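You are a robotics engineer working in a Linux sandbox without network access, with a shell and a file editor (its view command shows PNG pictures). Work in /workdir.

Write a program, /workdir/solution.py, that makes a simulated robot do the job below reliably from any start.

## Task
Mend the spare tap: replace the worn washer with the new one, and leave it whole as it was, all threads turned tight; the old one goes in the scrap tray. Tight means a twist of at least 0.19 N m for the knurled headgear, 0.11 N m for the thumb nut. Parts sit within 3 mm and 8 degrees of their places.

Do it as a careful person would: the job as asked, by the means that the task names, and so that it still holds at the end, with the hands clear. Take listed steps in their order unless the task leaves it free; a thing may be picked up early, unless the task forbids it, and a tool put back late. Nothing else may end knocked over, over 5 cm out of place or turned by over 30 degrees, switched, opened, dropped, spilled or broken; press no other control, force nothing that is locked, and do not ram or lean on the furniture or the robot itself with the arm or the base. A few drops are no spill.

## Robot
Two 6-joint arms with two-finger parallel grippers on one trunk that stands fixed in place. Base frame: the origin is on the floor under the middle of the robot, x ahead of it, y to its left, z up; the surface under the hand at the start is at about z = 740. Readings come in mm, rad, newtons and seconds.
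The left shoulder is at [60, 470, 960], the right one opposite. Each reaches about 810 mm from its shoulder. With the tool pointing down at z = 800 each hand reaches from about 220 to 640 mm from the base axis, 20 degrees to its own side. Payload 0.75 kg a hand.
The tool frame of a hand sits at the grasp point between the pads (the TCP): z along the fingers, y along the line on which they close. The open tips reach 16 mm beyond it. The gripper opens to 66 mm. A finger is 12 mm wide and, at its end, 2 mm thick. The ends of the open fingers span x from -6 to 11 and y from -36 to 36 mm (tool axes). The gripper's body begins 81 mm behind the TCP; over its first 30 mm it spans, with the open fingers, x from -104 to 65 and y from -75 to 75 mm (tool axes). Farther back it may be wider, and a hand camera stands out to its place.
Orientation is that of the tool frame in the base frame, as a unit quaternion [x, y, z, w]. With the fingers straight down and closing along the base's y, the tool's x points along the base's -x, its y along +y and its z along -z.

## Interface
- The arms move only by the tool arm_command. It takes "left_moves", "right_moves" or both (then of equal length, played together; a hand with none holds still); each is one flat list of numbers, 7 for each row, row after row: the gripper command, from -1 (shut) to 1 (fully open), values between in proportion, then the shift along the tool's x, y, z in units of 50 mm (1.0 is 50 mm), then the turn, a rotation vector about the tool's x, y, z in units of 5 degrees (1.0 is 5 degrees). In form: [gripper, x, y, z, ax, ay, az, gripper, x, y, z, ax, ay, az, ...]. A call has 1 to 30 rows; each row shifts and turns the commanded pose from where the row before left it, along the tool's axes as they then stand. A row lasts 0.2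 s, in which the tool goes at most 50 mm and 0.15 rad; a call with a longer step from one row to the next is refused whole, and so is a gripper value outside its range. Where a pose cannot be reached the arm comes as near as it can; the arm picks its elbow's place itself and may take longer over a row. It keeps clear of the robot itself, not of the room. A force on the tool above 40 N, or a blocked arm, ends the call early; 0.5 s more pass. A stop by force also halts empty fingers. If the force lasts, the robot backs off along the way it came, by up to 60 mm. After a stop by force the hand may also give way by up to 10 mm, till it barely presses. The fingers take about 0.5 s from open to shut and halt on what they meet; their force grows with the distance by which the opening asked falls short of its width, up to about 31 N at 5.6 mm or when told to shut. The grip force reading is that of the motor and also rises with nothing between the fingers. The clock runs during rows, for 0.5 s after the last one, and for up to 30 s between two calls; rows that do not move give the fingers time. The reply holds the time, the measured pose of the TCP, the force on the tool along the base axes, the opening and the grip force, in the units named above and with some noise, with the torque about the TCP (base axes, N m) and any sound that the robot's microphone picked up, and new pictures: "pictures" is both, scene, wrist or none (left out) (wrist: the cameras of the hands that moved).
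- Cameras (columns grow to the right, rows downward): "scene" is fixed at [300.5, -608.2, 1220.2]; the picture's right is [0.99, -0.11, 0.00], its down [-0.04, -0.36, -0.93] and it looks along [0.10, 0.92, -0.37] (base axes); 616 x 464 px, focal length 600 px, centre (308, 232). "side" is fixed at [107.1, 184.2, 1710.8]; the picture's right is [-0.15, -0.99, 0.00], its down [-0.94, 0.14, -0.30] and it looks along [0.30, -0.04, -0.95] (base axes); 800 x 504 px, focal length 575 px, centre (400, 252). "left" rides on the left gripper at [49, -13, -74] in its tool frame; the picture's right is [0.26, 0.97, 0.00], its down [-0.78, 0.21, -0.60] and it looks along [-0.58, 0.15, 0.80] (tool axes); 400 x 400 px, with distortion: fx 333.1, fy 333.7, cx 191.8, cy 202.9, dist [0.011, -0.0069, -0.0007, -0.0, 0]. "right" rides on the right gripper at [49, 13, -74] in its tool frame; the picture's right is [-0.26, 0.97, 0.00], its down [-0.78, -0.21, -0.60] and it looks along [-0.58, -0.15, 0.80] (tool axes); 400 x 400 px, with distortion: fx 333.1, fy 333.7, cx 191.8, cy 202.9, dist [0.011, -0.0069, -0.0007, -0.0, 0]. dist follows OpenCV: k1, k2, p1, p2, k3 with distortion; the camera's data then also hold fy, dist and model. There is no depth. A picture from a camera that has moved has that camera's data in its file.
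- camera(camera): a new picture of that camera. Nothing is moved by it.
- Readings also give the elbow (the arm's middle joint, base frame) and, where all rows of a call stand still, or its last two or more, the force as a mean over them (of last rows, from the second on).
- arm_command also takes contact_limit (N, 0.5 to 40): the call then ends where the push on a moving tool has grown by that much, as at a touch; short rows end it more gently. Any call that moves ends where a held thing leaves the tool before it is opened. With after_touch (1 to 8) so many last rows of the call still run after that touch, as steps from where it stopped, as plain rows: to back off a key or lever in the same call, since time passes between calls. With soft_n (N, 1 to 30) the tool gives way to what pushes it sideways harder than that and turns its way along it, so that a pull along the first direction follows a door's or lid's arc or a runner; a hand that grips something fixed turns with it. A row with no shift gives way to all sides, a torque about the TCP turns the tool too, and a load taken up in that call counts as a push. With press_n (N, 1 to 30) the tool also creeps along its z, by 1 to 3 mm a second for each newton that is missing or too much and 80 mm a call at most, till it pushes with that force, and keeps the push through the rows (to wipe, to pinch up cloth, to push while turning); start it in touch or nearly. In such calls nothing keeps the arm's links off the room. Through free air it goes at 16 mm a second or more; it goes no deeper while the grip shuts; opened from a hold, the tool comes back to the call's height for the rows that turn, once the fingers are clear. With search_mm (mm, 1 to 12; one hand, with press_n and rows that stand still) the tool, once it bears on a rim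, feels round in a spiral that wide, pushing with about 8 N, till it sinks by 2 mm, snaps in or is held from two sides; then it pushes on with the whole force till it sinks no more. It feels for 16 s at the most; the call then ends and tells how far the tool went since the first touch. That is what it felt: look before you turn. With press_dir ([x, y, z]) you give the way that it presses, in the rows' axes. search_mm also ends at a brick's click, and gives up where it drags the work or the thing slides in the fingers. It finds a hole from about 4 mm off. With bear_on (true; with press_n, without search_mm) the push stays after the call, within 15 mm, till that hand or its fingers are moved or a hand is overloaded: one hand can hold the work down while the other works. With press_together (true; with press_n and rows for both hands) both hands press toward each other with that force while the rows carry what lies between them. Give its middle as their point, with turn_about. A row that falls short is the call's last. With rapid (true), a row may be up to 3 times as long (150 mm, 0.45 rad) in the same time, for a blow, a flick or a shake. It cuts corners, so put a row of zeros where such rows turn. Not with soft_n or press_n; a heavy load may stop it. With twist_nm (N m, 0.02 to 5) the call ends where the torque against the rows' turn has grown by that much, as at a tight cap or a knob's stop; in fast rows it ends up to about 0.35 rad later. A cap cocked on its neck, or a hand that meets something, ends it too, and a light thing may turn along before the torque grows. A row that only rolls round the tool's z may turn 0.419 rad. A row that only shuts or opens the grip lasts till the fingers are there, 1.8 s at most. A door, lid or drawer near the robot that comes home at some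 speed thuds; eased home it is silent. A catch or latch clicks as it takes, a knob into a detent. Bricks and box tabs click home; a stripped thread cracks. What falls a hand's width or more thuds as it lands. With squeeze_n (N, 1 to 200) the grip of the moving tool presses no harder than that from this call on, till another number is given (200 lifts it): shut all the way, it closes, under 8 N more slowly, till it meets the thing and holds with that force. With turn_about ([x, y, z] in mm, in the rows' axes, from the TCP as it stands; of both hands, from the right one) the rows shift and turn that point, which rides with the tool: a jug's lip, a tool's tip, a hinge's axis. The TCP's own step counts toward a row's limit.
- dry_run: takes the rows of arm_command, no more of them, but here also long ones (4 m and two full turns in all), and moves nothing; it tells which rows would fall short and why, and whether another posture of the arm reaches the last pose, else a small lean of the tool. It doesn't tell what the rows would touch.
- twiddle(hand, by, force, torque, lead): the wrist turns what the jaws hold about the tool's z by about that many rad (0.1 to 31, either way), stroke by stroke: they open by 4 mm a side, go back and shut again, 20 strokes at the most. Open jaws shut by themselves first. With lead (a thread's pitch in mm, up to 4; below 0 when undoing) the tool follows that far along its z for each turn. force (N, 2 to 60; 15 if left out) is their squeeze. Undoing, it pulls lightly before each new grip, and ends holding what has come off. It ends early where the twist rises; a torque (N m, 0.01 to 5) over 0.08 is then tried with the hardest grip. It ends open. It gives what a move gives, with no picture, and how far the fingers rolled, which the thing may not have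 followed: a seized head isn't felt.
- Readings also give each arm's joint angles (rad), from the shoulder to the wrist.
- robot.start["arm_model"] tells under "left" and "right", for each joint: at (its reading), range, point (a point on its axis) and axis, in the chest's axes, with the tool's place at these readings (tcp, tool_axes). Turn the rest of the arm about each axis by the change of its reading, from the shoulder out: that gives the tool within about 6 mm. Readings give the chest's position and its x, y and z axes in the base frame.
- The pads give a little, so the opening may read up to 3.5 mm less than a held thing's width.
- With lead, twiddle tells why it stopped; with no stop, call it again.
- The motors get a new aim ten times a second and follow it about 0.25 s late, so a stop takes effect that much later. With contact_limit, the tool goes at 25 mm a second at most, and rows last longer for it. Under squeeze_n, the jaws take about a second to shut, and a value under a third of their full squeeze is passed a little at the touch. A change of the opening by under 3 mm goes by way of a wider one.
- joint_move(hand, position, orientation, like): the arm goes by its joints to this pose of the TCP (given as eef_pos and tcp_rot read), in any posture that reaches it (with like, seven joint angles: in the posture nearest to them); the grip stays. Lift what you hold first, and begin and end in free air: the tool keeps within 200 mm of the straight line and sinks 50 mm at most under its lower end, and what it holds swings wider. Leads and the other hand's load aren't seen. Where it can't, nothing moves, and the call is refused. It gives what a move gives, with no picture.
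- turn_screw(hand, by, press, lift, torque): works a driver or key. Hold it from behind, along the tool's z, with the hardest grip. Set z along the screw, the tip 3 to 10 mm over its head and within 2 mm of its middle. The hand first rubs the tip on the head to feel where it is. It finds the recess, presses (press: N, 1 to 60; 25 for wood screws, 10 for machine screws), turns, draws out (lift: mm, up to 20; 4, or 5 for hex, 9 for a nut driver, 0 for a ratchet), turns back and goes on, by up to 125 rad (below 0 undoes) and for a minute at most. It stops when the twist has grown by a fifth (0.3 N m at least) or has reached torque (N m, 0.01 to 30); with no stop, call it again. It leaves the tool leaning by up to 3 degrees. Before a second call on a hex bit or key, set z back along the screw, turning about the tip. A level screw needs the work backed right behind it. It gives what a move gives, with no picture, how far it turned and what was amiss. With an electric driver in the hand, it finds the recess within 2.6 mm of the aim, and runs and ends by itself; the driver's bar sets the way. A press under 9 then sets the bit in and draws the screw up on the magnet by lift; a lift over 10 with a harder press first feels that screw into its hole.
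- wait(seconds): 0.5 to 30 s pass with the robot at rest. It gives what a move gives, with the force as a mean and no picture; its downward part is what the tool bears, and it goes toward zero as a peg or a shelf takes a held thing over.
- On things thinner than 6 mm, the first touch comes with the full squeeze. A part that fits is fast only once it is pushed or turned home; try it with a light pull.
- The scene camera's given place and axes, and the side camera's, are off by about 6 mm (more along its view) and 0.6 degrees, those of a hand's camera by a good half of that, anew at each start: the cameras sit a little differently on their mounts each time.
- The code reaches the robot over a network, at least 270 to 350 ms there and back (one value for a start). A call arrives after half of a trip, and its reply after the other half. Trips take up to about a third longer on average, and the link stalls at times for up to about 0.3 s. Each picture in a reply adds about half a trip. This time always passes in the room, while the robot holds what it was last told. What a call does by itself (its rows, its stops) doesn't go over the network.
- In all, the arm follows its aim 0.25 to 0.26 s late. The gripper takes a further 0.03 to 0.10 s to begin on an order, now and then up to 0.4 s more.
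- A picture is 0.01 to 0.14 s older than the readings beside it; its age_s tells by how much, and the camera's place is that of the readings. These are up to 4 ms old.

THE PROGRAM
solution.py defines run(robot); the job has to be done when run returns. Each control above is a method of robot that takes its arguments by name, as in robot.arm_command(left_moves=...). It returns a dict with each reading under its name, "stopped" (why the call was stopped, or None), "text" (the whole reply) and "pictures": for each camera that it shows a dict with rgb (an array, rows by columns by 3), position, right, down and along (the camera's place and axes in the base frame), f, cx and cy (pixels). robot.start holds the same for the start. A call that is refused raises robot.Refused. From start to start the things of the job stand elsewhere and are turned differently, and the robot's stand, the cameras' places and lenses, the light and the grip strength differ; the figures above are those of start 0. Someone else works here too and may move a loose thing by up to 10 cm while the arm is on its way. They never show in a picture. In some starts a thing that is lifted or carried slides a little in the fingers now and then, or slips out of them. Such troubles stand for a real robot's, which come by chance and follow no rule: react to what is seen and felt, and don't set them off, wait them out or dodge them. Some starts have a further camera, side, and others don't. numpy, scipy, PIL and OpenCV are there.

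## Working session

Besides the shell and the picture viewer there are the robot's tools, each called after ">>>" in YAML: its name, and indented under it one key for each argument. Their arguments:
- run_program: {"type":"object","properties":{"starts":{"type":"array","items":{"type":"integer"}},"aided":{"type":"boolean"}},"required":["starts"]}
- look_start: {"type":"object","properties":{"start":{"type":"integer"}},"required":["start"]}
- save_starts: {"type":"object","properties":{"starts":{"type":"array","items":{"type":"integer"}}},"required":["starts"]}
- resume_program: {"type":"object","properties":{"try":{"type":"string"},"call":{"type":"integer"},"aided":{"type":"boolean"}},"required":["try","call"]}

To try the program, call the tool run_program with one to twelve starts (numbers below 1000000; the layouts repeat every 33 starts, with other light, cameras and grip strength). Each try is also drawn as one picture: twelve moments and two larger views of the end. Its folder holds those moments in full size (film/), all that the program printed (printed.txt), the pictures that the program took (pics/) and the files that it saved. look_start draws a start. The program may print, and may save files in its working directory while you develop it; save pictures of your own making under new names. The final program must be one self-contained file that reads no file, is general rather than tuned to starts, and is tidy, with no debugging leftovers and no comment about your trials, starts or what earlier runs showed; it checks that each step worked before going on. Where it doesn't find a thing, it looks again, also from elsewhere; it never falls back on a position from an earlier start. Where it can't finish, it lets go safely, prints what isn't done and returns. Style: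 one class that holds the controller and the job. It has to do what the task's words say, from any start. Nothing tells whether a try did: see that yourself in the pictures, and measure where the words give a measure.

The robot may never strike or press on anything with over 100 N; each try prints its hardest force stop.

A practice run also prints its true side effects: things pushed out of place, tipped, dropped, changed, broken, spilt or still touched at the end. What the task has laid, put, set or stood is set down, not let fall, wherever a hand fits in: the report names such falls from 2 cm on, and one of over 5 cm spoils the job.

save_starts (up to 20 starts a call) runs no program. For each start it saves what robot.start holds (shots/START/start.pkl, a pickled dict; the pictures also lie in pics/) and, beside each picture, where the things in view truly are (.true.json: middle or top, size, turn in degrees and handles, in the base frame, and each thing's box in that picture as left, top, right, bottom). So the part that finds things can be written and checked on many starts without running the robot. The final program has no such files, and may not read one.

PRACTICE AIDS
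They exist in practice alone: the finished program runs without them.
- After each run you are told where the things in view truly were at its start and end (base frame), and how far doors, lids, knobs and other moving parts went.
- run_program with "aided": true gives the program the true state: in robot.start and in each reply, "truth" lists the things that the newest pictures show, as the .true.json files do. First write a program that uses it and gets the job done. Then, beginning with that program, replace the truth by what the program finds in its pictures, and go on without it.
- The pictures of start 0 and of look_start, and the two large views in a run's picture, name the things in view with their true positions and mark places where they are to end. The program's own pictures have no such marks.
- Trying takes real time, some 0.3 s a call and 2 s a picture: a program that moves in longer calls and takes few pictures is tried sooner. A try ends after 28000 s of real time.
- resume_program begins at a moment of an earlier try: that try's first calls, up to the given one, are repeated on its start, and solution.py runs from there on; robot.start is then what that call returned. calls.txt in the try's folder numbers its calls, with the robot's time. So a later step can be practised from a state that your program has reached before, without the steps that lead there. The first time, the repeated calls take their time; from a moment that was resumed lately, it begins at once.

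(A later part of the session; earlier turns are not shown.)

```bash
cd /workdir && wc -l dev/*.py && cat dev/job.py
```

```text
    78 dev/ba.py
    49 dev/base.py
   410 dev/core.py
   410 dev/core_old.py
    72 dev/dbg.py
   101 dev/dbg2.py
    21 dev/exp_grip.py
   111 dev/geo.py
   810 dev/job.py
    22 dev/kin.py
   375 dev/see.py
    37 dev/vis.py
  2496 total
from see import *


def hand_points(opening):
    """Points on the underside of the open fingers, the gripper's body and its camera, in the tool's frame."""
    fingers = [block((-2 - 0.34 * back, 9 + 0.24 * back), np.outer((-1, 1), (opening / 2, opening / 2 + 3 + 0.42 * back)).ravel(),
                     (FINGERTIP - back,)) for back in range(0, 91, 10)]
    body = block(np.linspace(-104, 65, 12), np.linspace(-75, 75, 11), (-81,))
    return np.vstack(fingers + [body, block((40, 60, 80), (-35, -13, 10), (-68,))])


class TapMender:
    def __init__(self, robot):
        self.robot = robot
        self.arms = {side: self.read_arm(side, model) for side, model in robot.start["arm_model"].items()}
        self.arm = self.arms["left"]
        self.take_in(robot.start)
        for arm in self.arms.values():
            arm.aim = arm.joints.copy()
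        self.tap_guess = np.eye(4)
        self.tap_sights, self.finger_sights, self.survey = [], [], []
        self.mounted = ["worn washer", "headgear", "bell", "handle", "nut"]
        self.places, self.cluttered = {}, []
        self.held, self.in_hand = None, None
        self.handle_yaw = 0.0
        self.cells = block(np.arange(100, 800, 5.0), np.arange(-400, 550, 5.0), (BENCH,)).reshape(190, 140, 3)

    # ---- kinematics

    def read_arm(self, side, model):
        chest = frame(self.robot.start["chest position"], square(self.robot.start["chest axes"]))
        axes = np.array(model["axis"])[MOVING] @ chest[:3, :3].T
        return SimpleNamespace(
            side=side, at=np.array(model["at"])[MOVING], limits=np.array(model["range"])[MOVING],
            points=carry(chest, np.array(model["point"])[MOVING]), axes=axes / np.linalg.norm(axes, axis=1, keepdims=True),
            tool=chest @ frame(model["tcp"], square(model["tool_axes"])), grip=1.0, stick=STICK.copy(), errors=np.zeros(15))

    def forward(self, joints, arm=None):
        """The tool's pose and Jacobian at these joint angles."""
        arm = arm or self.arm
        pose, axes, points = np.eye(4), [], []
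        for axis, point, angle in zip(arm.axes, arm.points, joints - arm.at):
            axes.append(pose[:3, :3] @ axis)
            points.append(carry(pose, point))
            spin = turn(axis * angle)
            pose = pose @ frame(point - spin @ point, spin)
        pose = pose @ arm.tool
        return pose, np.vstack([np.cross(axes, pose[:3, 3] - points).T, np.transpose(axes)])

    def inverse(self, pose, seed, arm=None):
        joints = np.array(seed, float)
        for _ in range(50):
            reached, jacobian = self.forward(joints, arm)
            step = np.linalg.lstsq(jacobian, gap(pose, reached), rcond=None)[0]
            joints += step * min(1, 0.3 / (abs(step).max() + 1e-12))
            if abs(step).max() < 1e-6:
                joints[5] = wrap(joints[5])
                return joints
        return None

    def true_tool(self, joints, errors):
        """errors: five joint offsets, the bench's height, the camera's mount (six), the tap's x, y and yaw."""
        return raised(self.forward(joints + np.r_[0, errors[:5]])[0], errors[5])

    def tool(self):
        return self.true_tool(self.arm.joints, self.arm.errors)

    def tap(self, errors=None):
        errors = self.arm.errors if errors is None else errors
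        return nudged(self.tap_guess, np.r_[errors[12:14], 0, 0, 0, errors[14]])

    def on_axis(self, height):
        return self.tap()[:3, 3] + UP * height

    def bearing(self, point):
        return np.arctan2(*(point - self.arm.points[1])[1::-1])

    def joints_for(self, pose):
        """The joint readings that put the tool at a pose, or None if it is out of reach."""
        arm = self.arm
        offsets, bearing = np.r_[0, arm.errors[:5]], self.bearing(pose[:3, 3])
        seed = np.r_[-bearing, 0.5, 1.3, 0, 1.3, wrap(yaw_of(pose) - bearing)]
        joints = self.inverse(raised(pose, -arm.errors[5]), seed)
        if joints is None or (joints - offsets < arm.limits[:, 0] + 0.03).any() or (joints - offsets > arm.limits[:, 1] - 0.03).any():
            return None
        return joints - offsets

    # ---- motion

    def call(self, name, **arguments):
        try:
            reply = getattr(self.robot, name)(**arguments)
        except self.robot.Refused as refusal:
            self.arm.aim = self.arm.joints + SAG
            raise Setback(f"the robot refused an order ({refusal})") from None
        if "left_eef_pos" in reply:
            self.take_in(reply)
        return reply

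    def take_in(self, reply):
        self.now = reply
        for side, arm in self.arms.items():
            pose = frame(reply[side + "_eef_pos"], Rotation.from_quat(reply[side + "_tcp_rot"]).as_matrix())
            read = np.array(reply[side + "_joint angles"])[MOVING]
            solved = self.inverse(pose, read, arm)
            arm.joints = read if solved is None or abs(solved - read).max() > 0.02 else solved
            arm.width, arm.torque = reply[side + "_width"], reply[side + "_torque"][2]

    def rows_to(self, aim, speed=240):
        """Rows that lead the commanded pose along a straight line to that of these joint angles."""
        start = self.arm.aim
        first, last = self.forward(start)[0], self.forward(aim)[0]
        way = last[:3, 3] - first[:3, 3]
        count = int(np.ceil(max(np.linalg.norm(way) / (speed * 0.2), abs(aim - start).sum() / 0.14, 1e-6)))
        rows, here = [], first
        for share in np.arange(1, count + 1) / count:
            there = frame(first[:3, 3] + way * share, self.forward(start + (aim - start) * share)[0][:3, :3])
            step = np.linalg.inv(here) @ there
            rows.append(np.r_[self.arm.grip, step[:3, 3] / 50, np.degrees(turn_of(step[:3, :3])) / 5])
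            here = there
        self.arm.aim = aim
        return rows

    def still(self, count):
        return [np.r_[self.arm.grip, np.zeros(6)]] * count

    def play(self, rows, **options):
        """Runs rows; False if they were cut short."""
        arm = self.arm
        for first in range(0, len(rows), 30):
            reply = self.call("arm_command", **{arm.side + "_moves": np.ravel(rows[first:first + 30]).tolist()}, **options)
            cut = bool(reply["stopped"]) or any("out of reach" in key for key in reply)
            if cut:
                arm.aim = arm.joints + SAG
            if self.held and arm.width < 0.5 * PARTS[self.held].width:
                name, self.held = self.held, None
                raise Setback(f"the {name} slipped from the fingers")
            if cut:
                return False
        return True

    def drive(self, joints, speed=240, free=True):
        """Pushes each joint through its friction to its goal and then takes the push off, so that it stays there.
        In free air, what is left of the way tells where the motors really aim, and how much friction they have."""
        arm = self.arm
        change = joints - arm.joints
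        way = np.clip(change / 0.001, -1, 1)
        push = way * arm.stick * np.where(abs(change) > 0.02, SLIDE / STICK, 1)
        rows = self.rows_to(arm.joints + SAG + push) + self.rows_to(joints + SAG + push, speed)
        if not self.play(rows + self.still(2) + self.rows_to(joints + SAG)):
            raise Setback("the arm was stopped on its way")
        if free:
            left, band = joints - arm.joints, STICK + 0.01
            arm.aim = arm.aim - 0.3 * left.clip(-0.01, 0.01) - 0.8 * (left - left.clip(-band, band))
            arm.stick = np.clip(arm.stick + 0.1 * left.clip(-0.01, 0.01) * way, 0.6 * STICK, 1.5 * STICK)

    def move(self, pose, speed=240, free=True):
        joints = self.joints_for(pose)
        if joints is None:
            raise Setback("a place is out of reach")
        self.drive(joints, speed, free)

    def miss(self, pose):
        """How far the foot of what is held (or else the fingertips) is from where a tool pose wants it."""
        point = frame(self.in_hand[:3, 3] if self.held else UP * 10)
        return gap(pose @ point, self.tool() @ point)

    def trim(self, pose, free=True):
        """Makes a small move with the shoulder and the wrist alone, at the price of a slight lean."""
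        miss, tool = self.miss(pose), self.tool()
        lever = tool[:3, :3] @ (self.in_hand[:3, 3] if self.held else UP * 10)
        jacobian = self.forward(self.arm.joints + np.r_[0, self.arm.errors[:5]])[1]
        jacobian[:3] += np.cross(jacobian[3:].T, lever).T
        change = np.zeros(6)
        change[FINE] = np.linalg.solve(jacobian[[0, 1, 2, 5]][:, FINE], miss[[0, 1, 2, 5]] * [1, 1, abs(miss[2]) > 0.8, 1])
        self.drive(self.arm.joints + change, 30, free)

    def settle(self, pose, across=0.6, along=1.5, tries=5):
        for _ in range(tries):
            miss = self.miss(pose)
            if np.linalg.norm(miss[:3]) > 8.5 or np.hypot(*miss[3:5]) > 0.022:
                self.move(pose, 100)
            elif np.hypot(*miss[:2]) > across or abs(miss[2]) > along or abs(miss[5]) > 0.025:
                self.trim(pose)
            else:
                return

    def sink(self, pose):
        """Goes down towards a pose in short steps, until something holds the hand up; returns the height that is left."""
        for height in np.arange(0, -self.miss(pose)[2], 3.5)[::-1]:
            step = raised(pose, height)
            for lag in (1.5, 2.5, 2.5, 2.5):
                if self.miss(step)[2] < -lag:
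                    self.trim(step, free=False)
            if self.miss(step)[2] < -2.5:
                break
        return -self.miss(pose)[2]

    def clear_height(self):
        """The height of the TCP at which the fingers and their load pass over the tap and the loose parts."""
        top = max([85] + [PARTS[name].seat + height_of(name) for name in self.mounted])
        return top + (22 if self.held else 12) + max(FINGERTIP, self.in_hand[2, 3] if self.held else 0)

    def travel(self, pose):
        """Goes up, across and down to a pose."""
        here, height = self.tool(), max(self.clear_height(), pose[2, 3] - BENCH)
        if apart(here[:3, 3], pose[:3, 3]) > 12 or abs(gap(pose, here)[3:]).max() > 0.2:
            if here[2, 3] < BENCH + self.clear_height() - 4:
                self.move(at_height(here, self.clear_height()))
            if pose[2, 3] < BENCH + height - 1:
                self.move(at_height(pose, height))
        self.move(pose)

        self.arm.grip = float(np.clip(2 * opening / OPEN - 1, -1, 1))
        if opening:
            self.held = None
        self.play(self.still(2))

    def roll(self, angle, step=0.41, **options):
        """Rolls the tool about its own axis, anticlockwise from above; False if it was stopped."""
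        count = int(abs(angle) / step) + 1
        self.arm.aim = self.arm.aim + np.r_[np.zeros(5), angle]
        return self.play([np.r_[self.arm.grip, np.zeros(5), -np.degrees(angle / count) / 5]] * count + self.still(1), **options)

    # ---- looking

    def look(self):
        arm = self.arm
        view = make_view(self.call("camera", camera=arm.side)["pictures"][arm.side])
        view.joints, view.width = arm.joints.copy(), arm.width
        view.mount = np.linalg.inv(self.forward(view.joints)[0]) @ view.given
        return self.placed(view)

    def placed(self, view):
        """Sets a view's camera pose by the newest calibration."""
        view.camera = nudged(view.mount, self.arm.errors[6:12])
        view.pose = self.true_tool(view.joints, self.arm.errors) @ view.camera
        view.blocked = finger_depths(view, view.camera, view.width)
        return view

    def look_at_load(self):
        """Takes a picture, sees in it whether the held part has slid down in the fingers, and masks that part."""
        view, shape = self.look(), SHAPES[self.held]
        poses = [self.in_hand @ frame(-UP * slide) for slide in range(24)]
        scores = [likeness(view, np.linalg.inv(pose) @ view.camera, shape) for pose in poses]
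        if max(scores) > max(0.6, scores[0] + 0.17):
            self.in_hand = poses[np.argmax(scores)]
        screen(view, shape, self.tool() @ self.in_hand)
        return view

    def look_down(self, reach, bearing, height):
        """A picture of the bench from a place given by its distance and bearing from the shoulder."""
        out, slope = np.array([np.cos(bearing), np.sin(bearing), 0]), 0.21
        along, right = out * np.sin(slope) - UP * np.cos(slope), np.cross(UP, out)
        camera = frame(self.arm.points[1] + reach * out, np.c_[right, np.cross(along, right), along])
        self.travel(at_height(camera, height) @ np.linalg.inv(self.camera_mount))
        self.survey.append(self.look())
        return self.survey[-1]

    def spot(self, view, name):
        """The best sighting of a loose thing on the bench in one picture."""
        screen(view, self.tap_shape(), self.tap())
        for other, pose in self.places.items():
            if other not in (name, "tray") and likeness(view, np.linalg.inv(pose) @ view.pose, SHAPES[other]) > 0.7:
                screen(view, SHAPES[other], pose)
        sightings = [seen for poses in rests(name) for seen in locate(view, SHAPES[name], poses)]
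        return max(sightings + [SimpleNamespace(pose=None, score=0.0)], key=lambda seen: seen.score)

    def search(self, name):
        """Looks over the whole bench for a loose thing."""
        best = SimpleNamespace(pose=None, score=0.0)
        for reach, height in ((390, 400), (300, 330), (470, 300)):
            for bearing in self.bearing(self.tap()[:3, 3]) + np.array([0, -0.28, 0.28, 0.56, -0.56]):
                best = max(best, self.spot(self.look_down(reach, bearing, height), name), key=lambda sighting: sighting.score)
                if best.score > 0.8:
                    break
            if best.score > 0.6:
                self.places[name] = best.pose
                return
        raise Setback(f"the {name} is nowhere to be seen")

    def tap_shape(self):
        stack = [(None, points + UP * PARTS[name].seat) for name in self.mounted for _, points in SHAPES[name]]
        return SHAPES["body"] + stack

    def recentre(self, view):
        """Shifts the tap to where a picture from close by shows it."""
        camera, fingertips = np.linalg.inv(self.tap()) @ view.pose, np.linalg.inv(view.camera) @ frame(UP * 25)
        fit = fit_pose(view, camera, np.r_[3, 3, 3, 0.004, 0.004, 0.004], plate_edges, (8, 5, 3, 2))
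        if fit and fit.count > 30 and fit.share > 0.9:
            error = gap(self.tap() @ fit.pose @ fingertips, view.pose @ fingertips)[:2]
            self.arm.errors[12:14] -= 0.5 * error.clip(-2, 2)

    # ---- getting one's bearings
< truncated lines 310-503 >
...:3, 3], yaw_of(expected))
        relative = np.linalg.inv(upright(expected[:3, 3], yaw_of(seen.pose) - wrap(yaw_of(seen.pose) - yaw_of(expected), np.pi / 2))) @ grasp
        self.set_grip(PARTS[name].opening)
        self.settle(raised(seen.pose @ relative, height_of(name) + FINGERTIP + 6 - PARTS[name].hold), 1.5, 3, 3)
        self.move(seen.pose @ relative, 80)
        view = self.look()
        doubt = np.r_[3, 3, 1e-3, 1e-5, 1e-5, 0.1 if name == "handle" else 1e-5]
        seen = fit_shape(view, SHAPES[name], seen.pose, doubt, view.pose, (12, 6, 3, 2))
        if seen.score < 0.5:
            raise Setback(f"the {name} is not between the fingers")
        self.settle(seen.pose @ relative, 0.8, 1.5, 4)
        self.close_on(name, seen.pose)
        closed = self.look()
        pose = fit_shape(closed, SHAPES[name], seen.pose, doubt / 2, closed.pose, (5, 3, 2)).pose
        if name == "headgear":
            scores = square_scores(view, seen.pose[:3, 3]) + square_scores(closed, pose[:3, 3])
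            pose = upright(pose[:3, 3], SQUARE_TURNS[scores.argmax()])
        self.in_hand = np.linalg.inv(self.tool()) @ pose
        del self.places[name]
        self.move(raised(self.tool(), 25), 80)

    def stand(self, place, yaw):
        """Lowers the held part until it stands at a place, and lets go of it."""
        name, pose = self.held, self.carrying(place, yaw)
        self.travel(raised(pose, 35))
        self.move(raised(pose, 9), 60, free=False)
        if self.sink(raised(pose, -2)) > 20:
            raise Setback(f"something is in the way of the {name}")
        standing = self.tool() @ self.in_hand
        self.places[name] = upright(np.r_[standing[:2, 3], place[2]], yaw_of(standing))
        self.set_grip(PARTS[name].opening)
        self.move(raised(self.tool(), 30), 80)

    def look_past(self, pose):
        """A picture, past the held part, of the place where a tool pose would stand it."""
        asides = [at_height(pose @ frame([45, side, -140]), max(self.clear_height(), 170)) for side in (-80, 50)]
        self.travel(min(asides, key=lambda aside: apart(aside[:3, 3], self.arm.points[1])))
        view = self.look_at_load()
        screen(view, self.tap_shape(), self.tap())
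        return view

    def stand_on_bench(self):
        for _ in range(5):
            pose = self.free_place(self.held)
            place = (pose @ self.in_hand)[:3, 3]
            view = self.look_past(pose)
            pixels = project(view, self.cells[apart(self.cells, place) < radius_of(self.held) + 10])
            pixels = pixels[inside(view, pixels) & np.isinf(sample(view.blocked, pixels, 0))]
            if (sample(view.maps["wood"], pixels) < 0.3).sum() < 8:
                return self.stand(place, yaw_of(pose))
            self.cluttered.append(place)
        raise Setback("there is no room on the bench")

    def stand_on(self, base, level):
        """Stands the held part on the middle of a loose thing, after a look at whether that is still there."""
        for _ in range(5):
            expected = self.places[base][:3, 3]
            choices = [(cost, self.carrying(expected + UP * level, yaw)) for cost, yaw in self.rolls(expected)]
            pose = self.roomiest(choices, self.heights(base), PARTS[self.held].opening)[1]
            seen = self.spot(self.look_past(pose), base)
            if seen.score < 0.6:
                self.search(base)
                continue
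            self.places[base] = seen.pose
            if apart(seen.pose[:3, 3], expected) < 12:
                return self.stand(seen.pose[:3, 3] + UP * level, yaw_of(pose))
        raise Setback(f"the {base} is not where it was seen")

    def set_aside(self):
        """The flat handle goes on top of the nut, where the fingers can reach down past it."""
        if self.held == "handle":
            self.stand_on("nut", height_of("nut"))
        else:
            self.stand_on_bench()

    def scrap(self):
        """Stands the worn washer in the scrap tray and sees that it is there."""
        self.stand_on("tray", 4)
        self.travel(at_height(self.tool() @ frame([25, 0, -120]), 175))
        view = self.look()
        tray = draw(view, np.linalg.inv(self.places["tray"]) @ view.pose, SHAPES["tray"])[0] >= 0
        if view.maps["green"][tray].sum() < 100:
            del self.places["worn washer"]
            raise Setback("the worn washer is not in the tray")

    # ---- work on the tap

    def facing(self, roll=0.0):
        return self.bearing(self.tap()[:3, 3]) + roll

    def inspect(self, name):
        """Looks at a part on the tap from above; returns its sighting."""
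        size, shape = PARTS[name], SHAPES["spindle" if name == "headgear" else name]
        self.travel(downward(self.on_axis(self.clear_height()), self.facing(-0.5)) @ frame([12, 0, 0]))
        view = self.look()
        self.recentre(view)
        if "washer" in name:
            seat = self.on_axis(size.seat)
            hole = project(view, seat + lathe((3, 0)))
            return SimpleNamespace(pose=upright(seat), score=sample(view.maps[shape[0][0]], hole).mean(), rise=0)
        doubt = np.r_[0.4, 0.4, 4, 1e-5, 1e-5, 0.15 if name == "handle" else 1e-5]
        starts = [upright(self.on_axis(size.seat + rise), yaw_of(rest)) for rise in (0, 6, 12) for rest in rests(name)[0]]
        start = max(starts, key=lambda pose: likeness(view, np.linalg.inv(pose) @ view.pose, shape))
        seen = fit_shape(view, shape, start, doubt, view.pose, (8, 4, 2))
        seen.rise = seen.pose[2, 3] - BENCH - size.seat
        return seen

    def square_yaw(self):
        """The turn of the spindle's square on the tap, from three sides."""
        scores = 0
        for roll in (-1.1, -0.5, 0.1):
            self.travel(downward(self.on_axis(168), self.facing(roll)))
            scores += square_scores(self.look(), self.on_axis(PARTS["headgear"].seat))
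        return SQUARE_TURNS[scores.argmax()]

    def reach_for(self, name, foot, yaw):
        """Comes down on a part of the tap with open fingers."""
        grasp = self.gripping(name, self.on_axis(foot), yaw, self.wanted_lean(name))
        self.set_grip(PARTS[name].opening)
        self.travel(at_height(grasp, self.clear_height()))
        self.settle(raised(grasp, 25), 1.2, 3, 3)
        self.move(grasp, 80)
        self.settle(grasp, 0.8, 1.5, 4)

    def regrip(self, name, foot, roll):
        """Lets go of a threaded part, rolls the wrist back and takes hold again."""
        self.set_grip(PARTS[name].opening)
        self.roll(roll - self.arm.joints[5])
        grasp = self.gripping(name, self.on_axis(foot), self.facing(roll))
        self.settle(downward(grasp[:3, 3], yaw_of(self.tool())), 1.0, 1.8, 3)
        self.close_on(name, upright(self.on_axis(foot), yaw_of(self.tool())))

    def comes_up(self):
        """Pulls lightly; True if the held part follows."""
        before = self.tool()
        for height in (7.5, 9.5, 11.5):
            self.trim(raised(before, height), free=False)
            if self.tool()[2, 3] > before[2, 3] + 3.5:
                return True
        self.drive(self.arm.joints.copy(), free=False)
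        return False

    def unscrew(self, name, rise):
        size, thread = PARTS[name], PARTS[name].thread
        self.reach_for(name, size.seat + rise, self.facing(-STROKE / 2))
        for _ in range(2 * int(thread.length / thread.pitch * 2 * np.pi / STROKE) + 4):
            self.regrip(name, size.seat + min(rise, thread.length), -STROKE / 2)
            if rise >= thread.length and self.comes_up():
                return
            self.roll(STROKE)
            rise += thread.pitch * STROKE / (2 * np.pi)
        raise Setback(f"the {name} does not come undone")

    def take_from_tap(self, name):
        size, seen = PARTS[name], self.inspect(name)
        if seen.score < 0.3:
            raise Setback(f"the {name} is not seen on the tap")
        if size.thread:
            self.unscrew(name, seen.rise if seen.rise > 1.5 else 0)
        else:
            yaw = self.facing()
            if name == "handle":
                self.handle_yaw = yaw_of(seen.pose)
                yaw += wrap(self.handle_yaw - yaw, np.pi / 2)
            self.reach_for(name, size.seat, yaw)
            self.close_on(name, upright(self.on_axis(size.seat), yaw_of(seen.pose)))
        self.draw_out()
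        self.mounted.remove(name)

    def draw_out(self):
        """Lifts the held part straight up until it is free of the tap."""
        yaw, foot = yaw_of(self.tool()), (self.tool() @ self.in_hand)[2, 3] - BENCH
        top = PARTS[self.held].entry + 10
        for height in np.linspace(foot, top, int(max(top - foot, 0) / 14) + 2)[1:]:
            pose = self.carrying(self.on_axis(height), yaw)
            self.move(pose, 50)
            if np.hypot(*self.miss(pose)[:2]) > 2:
                self.trim(pose)
            if self.miss(pose)[2] > 8:
                raise Setback(f"the {self.held} sticks")

    def goes_on(self, yaw, offset):
        """Lowers the held part on to the tap; True if it gets down to its seat, or catches on its thread."""
        size = PARTS[self.held]
        end = size.seat + (size.thread.length if size.thread else 0)
        self.settle(self.carrying(self.on_axis(size.entry + 7) + offset, yaw), across=1)
        if self.sink(self.carrying(self.on_axis(end - 5) + offset, yaw)) > 12:
            return False
        if size.thread:
            self.roll(-STROKE / 2 - self.arm.joints[5], twist_nm=0.15)
        return not (size.thread and self.comes_up())

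    def offer(self, name):
        """Brings the held part on to the tap, trying places around the middle if it does not go on at once."""
        yaw = self.facing({"nut": STROKE / 2, "headgear": STROKE / 2 - 0.8}.get(name, 0))
        if name in ("handle", "headgear"):
            yaw += wrap(self.handle_yaw - yaw_of(self.carrying(np.zeros(3), yaw) @ self.in_hand), np.pi / 2)
        self.travel(self.carrying(self.on_axis(PARTS[name].entry + 22), yaw))
        self.recentre(self.look_at_load())
        for offset in ((0, 0), (1.2, 0), (-1.2, 0), (0, 1), (0, -1), (2.4, 0), (-2.4, 0)):
            if self.goes_on(yaw, turn(UP * yaw) @ np.r_[offset, 0]):
                return
            self.draw_out()
            self.roll(wrap(yaw - self.facing()) - self.arm.joints[5])
        raise Setback(f"the {name} does not go on")

    def tighten(self, name):
        """Turns on in small steps until the twist, less the wrist's own friction, is well above what is asked."""
        size = PARTS[name]
        self.set_grip(size.opening)
        self.roll(1.5 - self.arm.joints[5])
        idle = []
        for _ in range(4):
            self.roll(-0.05)
            idle.append(self.arm.torque)
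        self.regrip(name, size.seat, self.arm.joints[5] - 0.05)
        start, twists = self.tool()[:3, 3], [0]
        for _ in range(14):
            self.roll(-0.06)
            twists.append(self.arm.torque - np.mean(idle[1:]))
            if min(twists[-2:]) > 1.6 * size.thread.tight or apart(self.tool()[:3, 3], start) > 2:
                break
        return np.convolve(twists, [0.5, 0.5]).max() > 1.2 * size.thread.tight

    def screw_home(self, name, rise):
        size, thread = PARTS[name], PARTS[name].thread
        for _ in range(int(thread.length / thread.pitch * 2 * np.pi / STROKE) + 6):
            self.regrip(name, size.seat + max(rise, 0), STROKE / 2)
            free = self.roll(-STROKE, 0.41 if rise > 1.5 * thread.pitch else 0.12, twist_nm=0.15)
            rise -= thread.pitch * (STROKE / 2 - self.arm.joints[5]) / (2 * np.pi)
            if (not free or rise < -thread.pitch) and self.tighten(name):
                return
        raise Setback(f"the {name} does not come tight")

    def put_on(self, name):
        size = PARTS[name]
        if self.held:
            self.set_aside()
        if name in self.mounted:
            self.take_off(name)
        if name == "handle":
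            self.handle_yaw = self.square_yaw()
        self.fetch(name)
        if -self.in_hand[2, 2] < np.cos(0.6 if "washer" in name else 0.1):
            self.set_aside()
            self.fetch(name)
        self.offer(name)
        self.mounted.append(name)
        if size.thread:
            self.screw_home(name, size.thread.length - 0.8 * size.thread.pitch)
        self.set_grip(size.opening)
        self.move(raised(self.tool(), 20), 60)
        seen = self.inspect(name)
        if seen.score < 0.3 or abs(seen.rise) > 4:
            raise Setback(f"the {name} is not seated")

    def take_off(self, name):
        if name in self.mounted:
            self.take_from_tap(name)
        if name == "worn washer":
            if not self.held:
                self.fetch(name)
            self.scrap()
        elif self.held:
            self.set_aside()
        else:
            self.search(name)

    # ---- the job

    def back_off(self):
        """Lets go of what is part of the tap, and lifts the hand clear."""
        if self.held in self.mounted or self.arm.width < 5:
            self.set_grip(PARTS[self.held].opening if self.held else 50)
        self.move(at_height(self.tool(), max(self.clear_height(), self.tool()[2, 3] - BENCH)), 80)

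    def recover(self, name):
        """Gets the hand clear after a setback, and looks whether a part that has left the fingers is on the tap."""
        self.back_off()
        if name and not self.held and name not in self.places:
            self.mounted = [other for other in self.mounted if other != name] + [name]
            if self.inspect(name).score < 0.3:
                self.mounted.remove(name)

    def persist(self, step, name=None):
        for attempt in range(6):
            try:
                if attempt:
                    self.recover(name)
                return step(name) if name else step()
            except Setback as trouble:
                print(f"Setback: {trouble}.")
        raise Setback("a step keeps failing")

    def empty_hand(self):
        self.back_off()
        if self.held:
            self.stand_on_bench()

    def withdraw(self):
        with suppress(Setback):
            self.persist(self.empty_hand)
        with suppress(Setback):
            self.set_grip(OPEN)
            self.travel(downward(self.arm.points[1] + [290, -150, 100], 0))

    def mend(self):
        steps = [("finding the tap", self.get_bearings, None)]
        steps += [(f"taking off the {name}", self.take_off, name) for name in reversed(self.mounted)]
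        steps += [(f"fitting the {name}", self.put_on, name) for name in ["new washer"] + self.mounted[1:]]
        try:
            while steps:
                self.persist(*steps[0][1:])
                steps.pop(0)
            print("The tap is mended.")
        except Setback as trouble:
            print(f"Stopped because {trouble}. Not done: {', '.join(step[0] for step in steps)}.")
        self.withdraw()


def run(robot):
    TapMender(robot).mend()
```

```bash
cd /workdir && cat dev/geo.py dev/dbg2.py; cat tools/ev.sh tools/lg.sh tmp/show.py tmp/ed.py
```

```text
"""Mends the spare tap: strips it, swaps the washer and builds it up again, with the left hand and its camera.

Lengths are in mm and angles in rad. Poses are 4 x 4 matrices, in the base frame unless said otherwise.
"""
from contextlib import suppress
from functools import partial
from types import SimpleNamespace

import cv2
import numpy as np
from scipy import ndimage
from scipy.optimize import least_squares
from scipy.spatial.transform import Rotation

BENCH = 740.0
UP = np.array([0.0, 0.0, 1.0])
OPEN = 66.0
FINGERTIP = 16.0
STROKE = np.radians(300)

MOVING = [0, 1, 3, 4, 5, 6]  # the readings of the six joints that move
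FINE = [1, 3, 4, 5]  # shoulder and wrist: enough for small corrections, and free of the elbow's stick-slip
SAG = np.array([0, -7, 2.5, 8, -4, -3]) / 1000  # the middle of the band within which a joint trails its aim
STICK = np.array([4, 13, 8.5, 1, 1, 4]) / 1000  # half that band for a joint at rest
SLIDE = np.array([3.5, 10, 6, 1, 1, 4]) / 1000  # and for one that moves


def part(seat, hold, ahead, width, opening, entry, thread=None):
    """seat, entry: the height of its foot on the tap, and where it first meets the tap on its way down;
    hold, ahead: where the TCP stands above and behind its foot; width, opening: of the fingers on it and around it."""
    return SimpleNamespace(seat=seat, hold=hold, ahead=ahead, width=width, opening=opening, entry=entry, thread=thread)


def threaded(pitch, length, tight, lowest):
    """tight: the twist that is asked for, in N m; lowest: the TCP's height at which the turning fingers clear the tap."""
    return SimpleNamespace(pitch=pitch, length=length, tight=tight, lowest=lowest)


PARTS = {
    "nut": part(136.5, 17, 0.5, 21.8, 36, 146, threaded(1, 6.5, 0.11, 155.5)),
    "handle": part(124, 3, 3, 58, 66, 146),
    "bell": part(78, 20, 2, 47.3, 66, 106),
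    "headgear": part(70, 22, 0.5, 37.2, 52, 97, threaded(2, 6, 0.19, 98)),
    "worn washer": part(58, 40, 2.5, 10.5, 30, 78),
    "new washer": part(58, 40, 2.5, 10.5, 30, 78),
}


class Setback(Exception):
    """A step did not work."""


# ---- geometry

def turn(vector):
    return cv2.Rodrigues(np.asarray(vector, float))[0]


def turn_of(matrix):
    return Rotation.from_matrix(matrix).as_rotvec()


def frame(position=(0, 0, 0), axes=np.eye(3)):
    pose = np.eye(4)
    pose[:3, :3], pose[:3, 3] = axes, position
    return pose


def carry(pose, points):
    return np.asarray(points, float) @ pose[:3, :3].T + pose[:3, 3]


def nudged(pose, step):
    return frame(pose[:3, 3] + step[:3], turn(step[3:]) @ pose[:3, :3])


def gap(pose, other):
    return np.r_[pose[:3, 3] - other[:3, 3], turn_of(pose[:3, :3] @ other[:3, :3].T)]


def square(axes):
    u, _, vt = np.linalg.svd(np.array(axes, float).T)
    return u @ vt


def upright(position, yaw=0.0):
    return frame(position, turn(UP * yaw))


def downward(position, yaw):
    return upright(position, yaw) @ np.diag([-1.0, 1.0, -1.0, 1.0])


def yaw_of(pose):
    return np.arctan2(-pose[0, 1], pose[1, 1])


def raised(pose, height):
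    return frame(UP * height) @ pose


def at_height(pose, height):
    return raised(pose, BENCH + height - pose[2, 3])


def apart(point, other):
    return np.linalg.norm((point - other)[..., :2], axis=-1)


def wrap(angle, period=2 * np.pi):
    return (angle + period / 2) % period - period / 2
import sys, pickle, os, time, traceback, importlib
from job import *
import job, see
np.set_printoptions(precision=2, suppress=True, linewidth=220)
TN={'nut':'thumb nut','handle':'cross handle','bell':'bell cover','headgear':'knurled headgear','worn washer':'worn washer','new washer':'new washer','tray':'scrap tray'}
QUIET={'read_arm','forward','inverse','true_tool','tool','tap','on_axis','bearing','joints_for','call','take_in','rows_to','still','play','drive','miss','clear_height','placed','tap_shape','sight_tap','sight_fingers','look_down','calibrate','heights','roomiest','rolls','gripping','carrying','facing','persist','look','move','trim','travel'}
def short(a,s=None):
    if isinstance(a,np.ndarray) and a.shape==(4,4):
        o=s.tap()[:3,3] if s is not None and hasattr(s,'tap_guess') else 0
        return f"<{a[:3,3]-o} y{np.degrees(yaw_of(a)):.0f} l{np.degrees(a[:2,2])}>"
    if isinstance(a,SimpleNamespace):
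        if hasattr(a,'smooth'): return f'view{getattr(a,"k","")}'
        return '{'+' '.join(f'{k}={short(v,s)}' for k,v in vars(a).items() if k not in('fit','edges','errors'))+'}'
    if isinstance(a,(float,np.floating)): return f'{a:.2f}'
    if isinstance(a,np.ndarray) and a.size>12: return f'arr{a.shape}'
    return str(a)[:90]
class Dev(TapMender):
    def __init__(s,robot,state=None):
        s.f=open('log.txt','w'); s.n=0; s.k=0; s.depth=0; s.t0=robot.start.get('truth'); s.tr=s.t0; s.true_tap=None
        for t in s.t0 or []:
            if t['name']=='bell cover': s.true_tap=np.r_[t['centre'][:2],740]
        if state:
            d=pickle.load(open(state,'rb')); s.__dict__.update(d); s.robot=robot; s.depth=0
            for v in s.survey: s.fill(v)
        else: super().__init__(robot)
        for fn in ('fit_shape',):
            def w(*a,_f=getattr(see,fn),**k):
                r=_f(*a,**k); s.last_fit=(a[1],r,a[4]); 
                if hasattr(a[0],'k'): s.overlay(a[0],a[1],r,a[4])
                return r
            setattr(job,fn,w)
    def fill(s,v):
        v.smooth=v.smooth.astype(np.float32); v.maps=colour_maps(v.smooth); s.placed(v)
    def overlay(s,v,shape,r,camera):
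        k=2; im=cv2.resize(v.smooth,None,fx=k,fy=k,interpolation=cv2.INTER_CUBIC).clip(0,255).astype(np.uint8); cam=np.linalg.inv(r.pose)@camera
        for h in draw(v,cam,shape)[1].values(): cv2.polylines(im,[np.rint(((project(v,h,cam)+.5)*k-.5)*16).astype(np.int32)],True,(0,255,255),1,cv2.LINE_AA,4)
        if r.fit:
            for p in r.fit.edges[:,3:5]: cv2.circle(im,tuple(np.rint((p+.5)*k-.5).astype(int)),1,(255,0,255),-1)
        cv2.putText(im,f'{v.k} {r.score:.2f}',(5,25),0,0.9,(255,255,255),2); cv2.imwrite(f'o{v.k:03d}.jpg',im[...,::-1])
    def say(s,*a): print(f'[{s.n} {s.now["clock"]:.0f}s]' if hasattr(s,'now') else '','  '*s.depth,*a,file=s.f,flush=True)
    def st(s):
        r=s.now; a=s.arm; sd=a.side
        return f"{short(s.tool(),s)} j5 {a.joints[5]:.2f} F{np.array(r.get(sd+'_mean force',r[sd+'_wrist_force']))} Mz {a.torque} w {a.width}"
    def call(s,name,**k):
        r=super().call(name,**k); s.n+=1
        if r.get('truth'): s.tr=r['truth']
        ex={a:b for a,b in r.items() if a not in ('text','pictures','truth','clock','taken','chest position','chest axes') and not a.startswith(('left_','right_')) and 'allow a turn' not in a and 'stops so' not in a and b is not None}
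        if ex: s.say('!!',name,ex)
        return r
    def drive(s,joints,*a,**k):
        A=s.arm; rec=dict(n=s.n,q0=A.joints.copy(),aim0=A.aim.copy(),goal=joints.copy(),held=s.held,args=(a,k),side=A.side)
        r=super().drive(joints,*a,**k); rec.update(q1=A.joints.copy(),aim1=A.aim.copy(),ok=r)
        with open('drives.pkl','ab') as f: pickle.dump(rec,f)
        return r
    def move(s,pose,*a,**k):
        super().move(pose,*a,**k); m=s.miss(pose); s.say('· move',m[:3],np.degrees(m[3:]),s.st())
    def trim(s,pose,*a,**k):
        r=super().trim(pose,*a,**k); m=s.miss(pose); s.say('· trim',m[:3],np.degrees(m[3:]),s.st()); return r
    def true_parts(s):
        if s.true_tap is None: return ''
        R=turn(UP*(s.bearing(s.tap()[:3,3])-s.bearing(s.true_tap)))[:2,:2]
        return ' | '.join(f"{n} {(R@(np.array(t['centre'][:2])-s.true_tap[:2])).round(1)} z{t['foot_top_z'][0]-740:.1f} y{t['yaw']} t{t['tilt']}" for n in TN for t in s.tr if t['name']==TN[n] and (n==s.held or n==getattr(s,'topic',None)))
    def look(s):
        v=super().look(); s.k+=1; v.k=s.k
        d={k:x for k,x in vars(v).items() if k not in('smooth','maps','blocked')}
        d.update(smooth=v.smooth.astype(np.float16),tool=s.tool(),tap=s.tap(),tr=s.tr,true_tap=s.true_tap,held=s.held,in_hand=s.in_hand,places=dict(s.places),mounted=list(s.mounted))
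        pickle.dump(d,open(f'v{s.k:03d}.pkl','wb')); s.say('· look',s.k,s.true_parts()); return v
    def mark(s,name):
        d={k:v for k,v in s.__dict__.items() if k not in('robot','f','last_fit','tap_sights','finger_sights')}
        d['now']={k:v for k,v in s.now.items() if k!='pictures'}
        d['survey']=[SimpleNamespace(**{k:(x.astype(np.float16) if k=='smooth' else x) for k,x in vars(v).items() if k not in('maps','blocked')}) for v in s.survey]
        pickle.dump(d,open(f'state_{s.n}.pkl','wb')); s.say('MARK',name,s.n)
def wrapped(name,f):
    def g(s,*a,**k):
        if name in('take_off','put_on','withdraw'): s.mark(f'{name} {a}')
        if a and isinstance(a[0],str) and a[0] in TN: s.topic=a[0]
        t=time.process_time(); s.say('>',name,*[short(x,s) for x in a],*[f'{q}={short(x,s)}' for q,x in k.items()]); s.depth+=1
        try:
            r=f(s,*a,**k)
        except Setback as e:
            s.depth-=1; s.say('X',name,e)
            if name in('take_off','put_on') and s.true_tap is not None: s.topic=a[0]; s.look()
            raise
        s.depth-=1
        ex=''
        if name=='close_on':
            ih=s.in_hand; ex=f"in_hand {ih[:3,3]} tilt {np.degrees(ih[:2,2])} part {short(s.tool()@ih,s)} w {s.arm.width} "
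        if name=='look_at_load': ex=f'in_hand {s.in_hand[:3,3]}'
        if name=='recentre': ex=f'tap {s.tap()[:2,3]}'
        if name in('study_tap','find_tap','get_bearings'): E=s.arm.errors; ex=f"rms {s.calibrate():.2f} {len(s.tap_sights)} {len(s.finger_sights)} {np.degrees(E[:5])} {E[5:9]} {np.degrees(E[9:12])} tap {s.tap()[:2,3]} {np.degrees(yaw_of(s.tap())):.1f}"
        if name in('roll','set_grip'): ex=s.st()
        if r is not None or ex: s.say('<',name,'' if r is None else short(r,s),ex)
        return r
    return g
for name,f in list(vars(TapMender).items()):
    if callable(f) and not isinstance(f,staticmethod) and not name.startswith('_') and name not in QUIET: setattr(Dev,name,wrapped(name,f))
def run(robot,state=None):
    e=Dev(robot,state)
    try: e.mend()
    except Exception: e.say(traceback.format_exc()); print(traceback.format_exc()[-600:])
    print('calls',e.n,'looks',e.k,'clock',e.now['clock'])
#!/bin/bash
for d in "$@"; do echo -n "$(basename $d): "; grep -E "> offer|< goes_on|X (take_off|put_on|get_bear|withdraw)|> search|!!|Traceback" $d/log.txt | grep -v "torque grew" | sed -E 's/.*> offer (new )?/|/; s/.*goes_on True.*/T/; s/.*goes_on False.*/f/; s/^\[([0-9]+).*> search (.*)/search@\1(\2)/; s/^\[([0-9]+).*X [a-z_]+ (.*)/X@\1(\2)/; s/^\[([0-9]+).*!!(.{60}).*/!!@\1\2/' | tr '\n' ' '; tail -1 $d/printed.txt; done
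#!/bin/bash
# lg.sh run from_call to_call [extra exclude pattern]
awk -v a=$2 -v b=$3 '{n=substr($1,2)+0; if(n>=a&&n<=b)print}' runs/$1/log.txt | grep -vE "> (set_grip|settle|roll|close_on|has_slid|spot|comes_up|sink|free_place|best_grasp)|< set_grip|MARK${4:+|$4}" | sed -E 's/ +/ /g; s/\[ /[/g; s/ \]/]/g; s/ F\[/ F[/; s/ j5 / j/; s/^\[([0-9]+) [0-9]+s\]/\1/' | sed -E 's/ l\[[^]]*\]> j/> j/; s/\] \[[^]]*\] </] </; s/· //' | cut -c1-150
import sys; sys.path.insert(0,'/workdir/tools')
from vw import *
ims=[]
cols=int(sys.argv[1]); k=float(sys.argv[2])
for a in sys.argv[3:]:
    run,ks=a.split(':')
    for n in ks.split(','):
        v=view(run,int(n)); im=cv2.resize(v.rgb,None,fx=k,fy=k,interpolation=cv2.INTER_CUBIC).clip(0,255).astype(np.uint8)
        cv2.putText(im,f'{run[-7:]} {n}',(3,14),0,0.5,(255,255,255),1); ims.append(im)
tile(ims,cols)
def sub(s,a,b,n=1):
    assert s.count(a)>=1,a
    assert n!=1 or s.count(a)==1,a
    return s.replace(a,b)
def cut(s,a,b,new):
    assert s.count(a)==1,a
    i=s.index(a); j=s.index(b,i); return s[:i]+new+s[j:]
```

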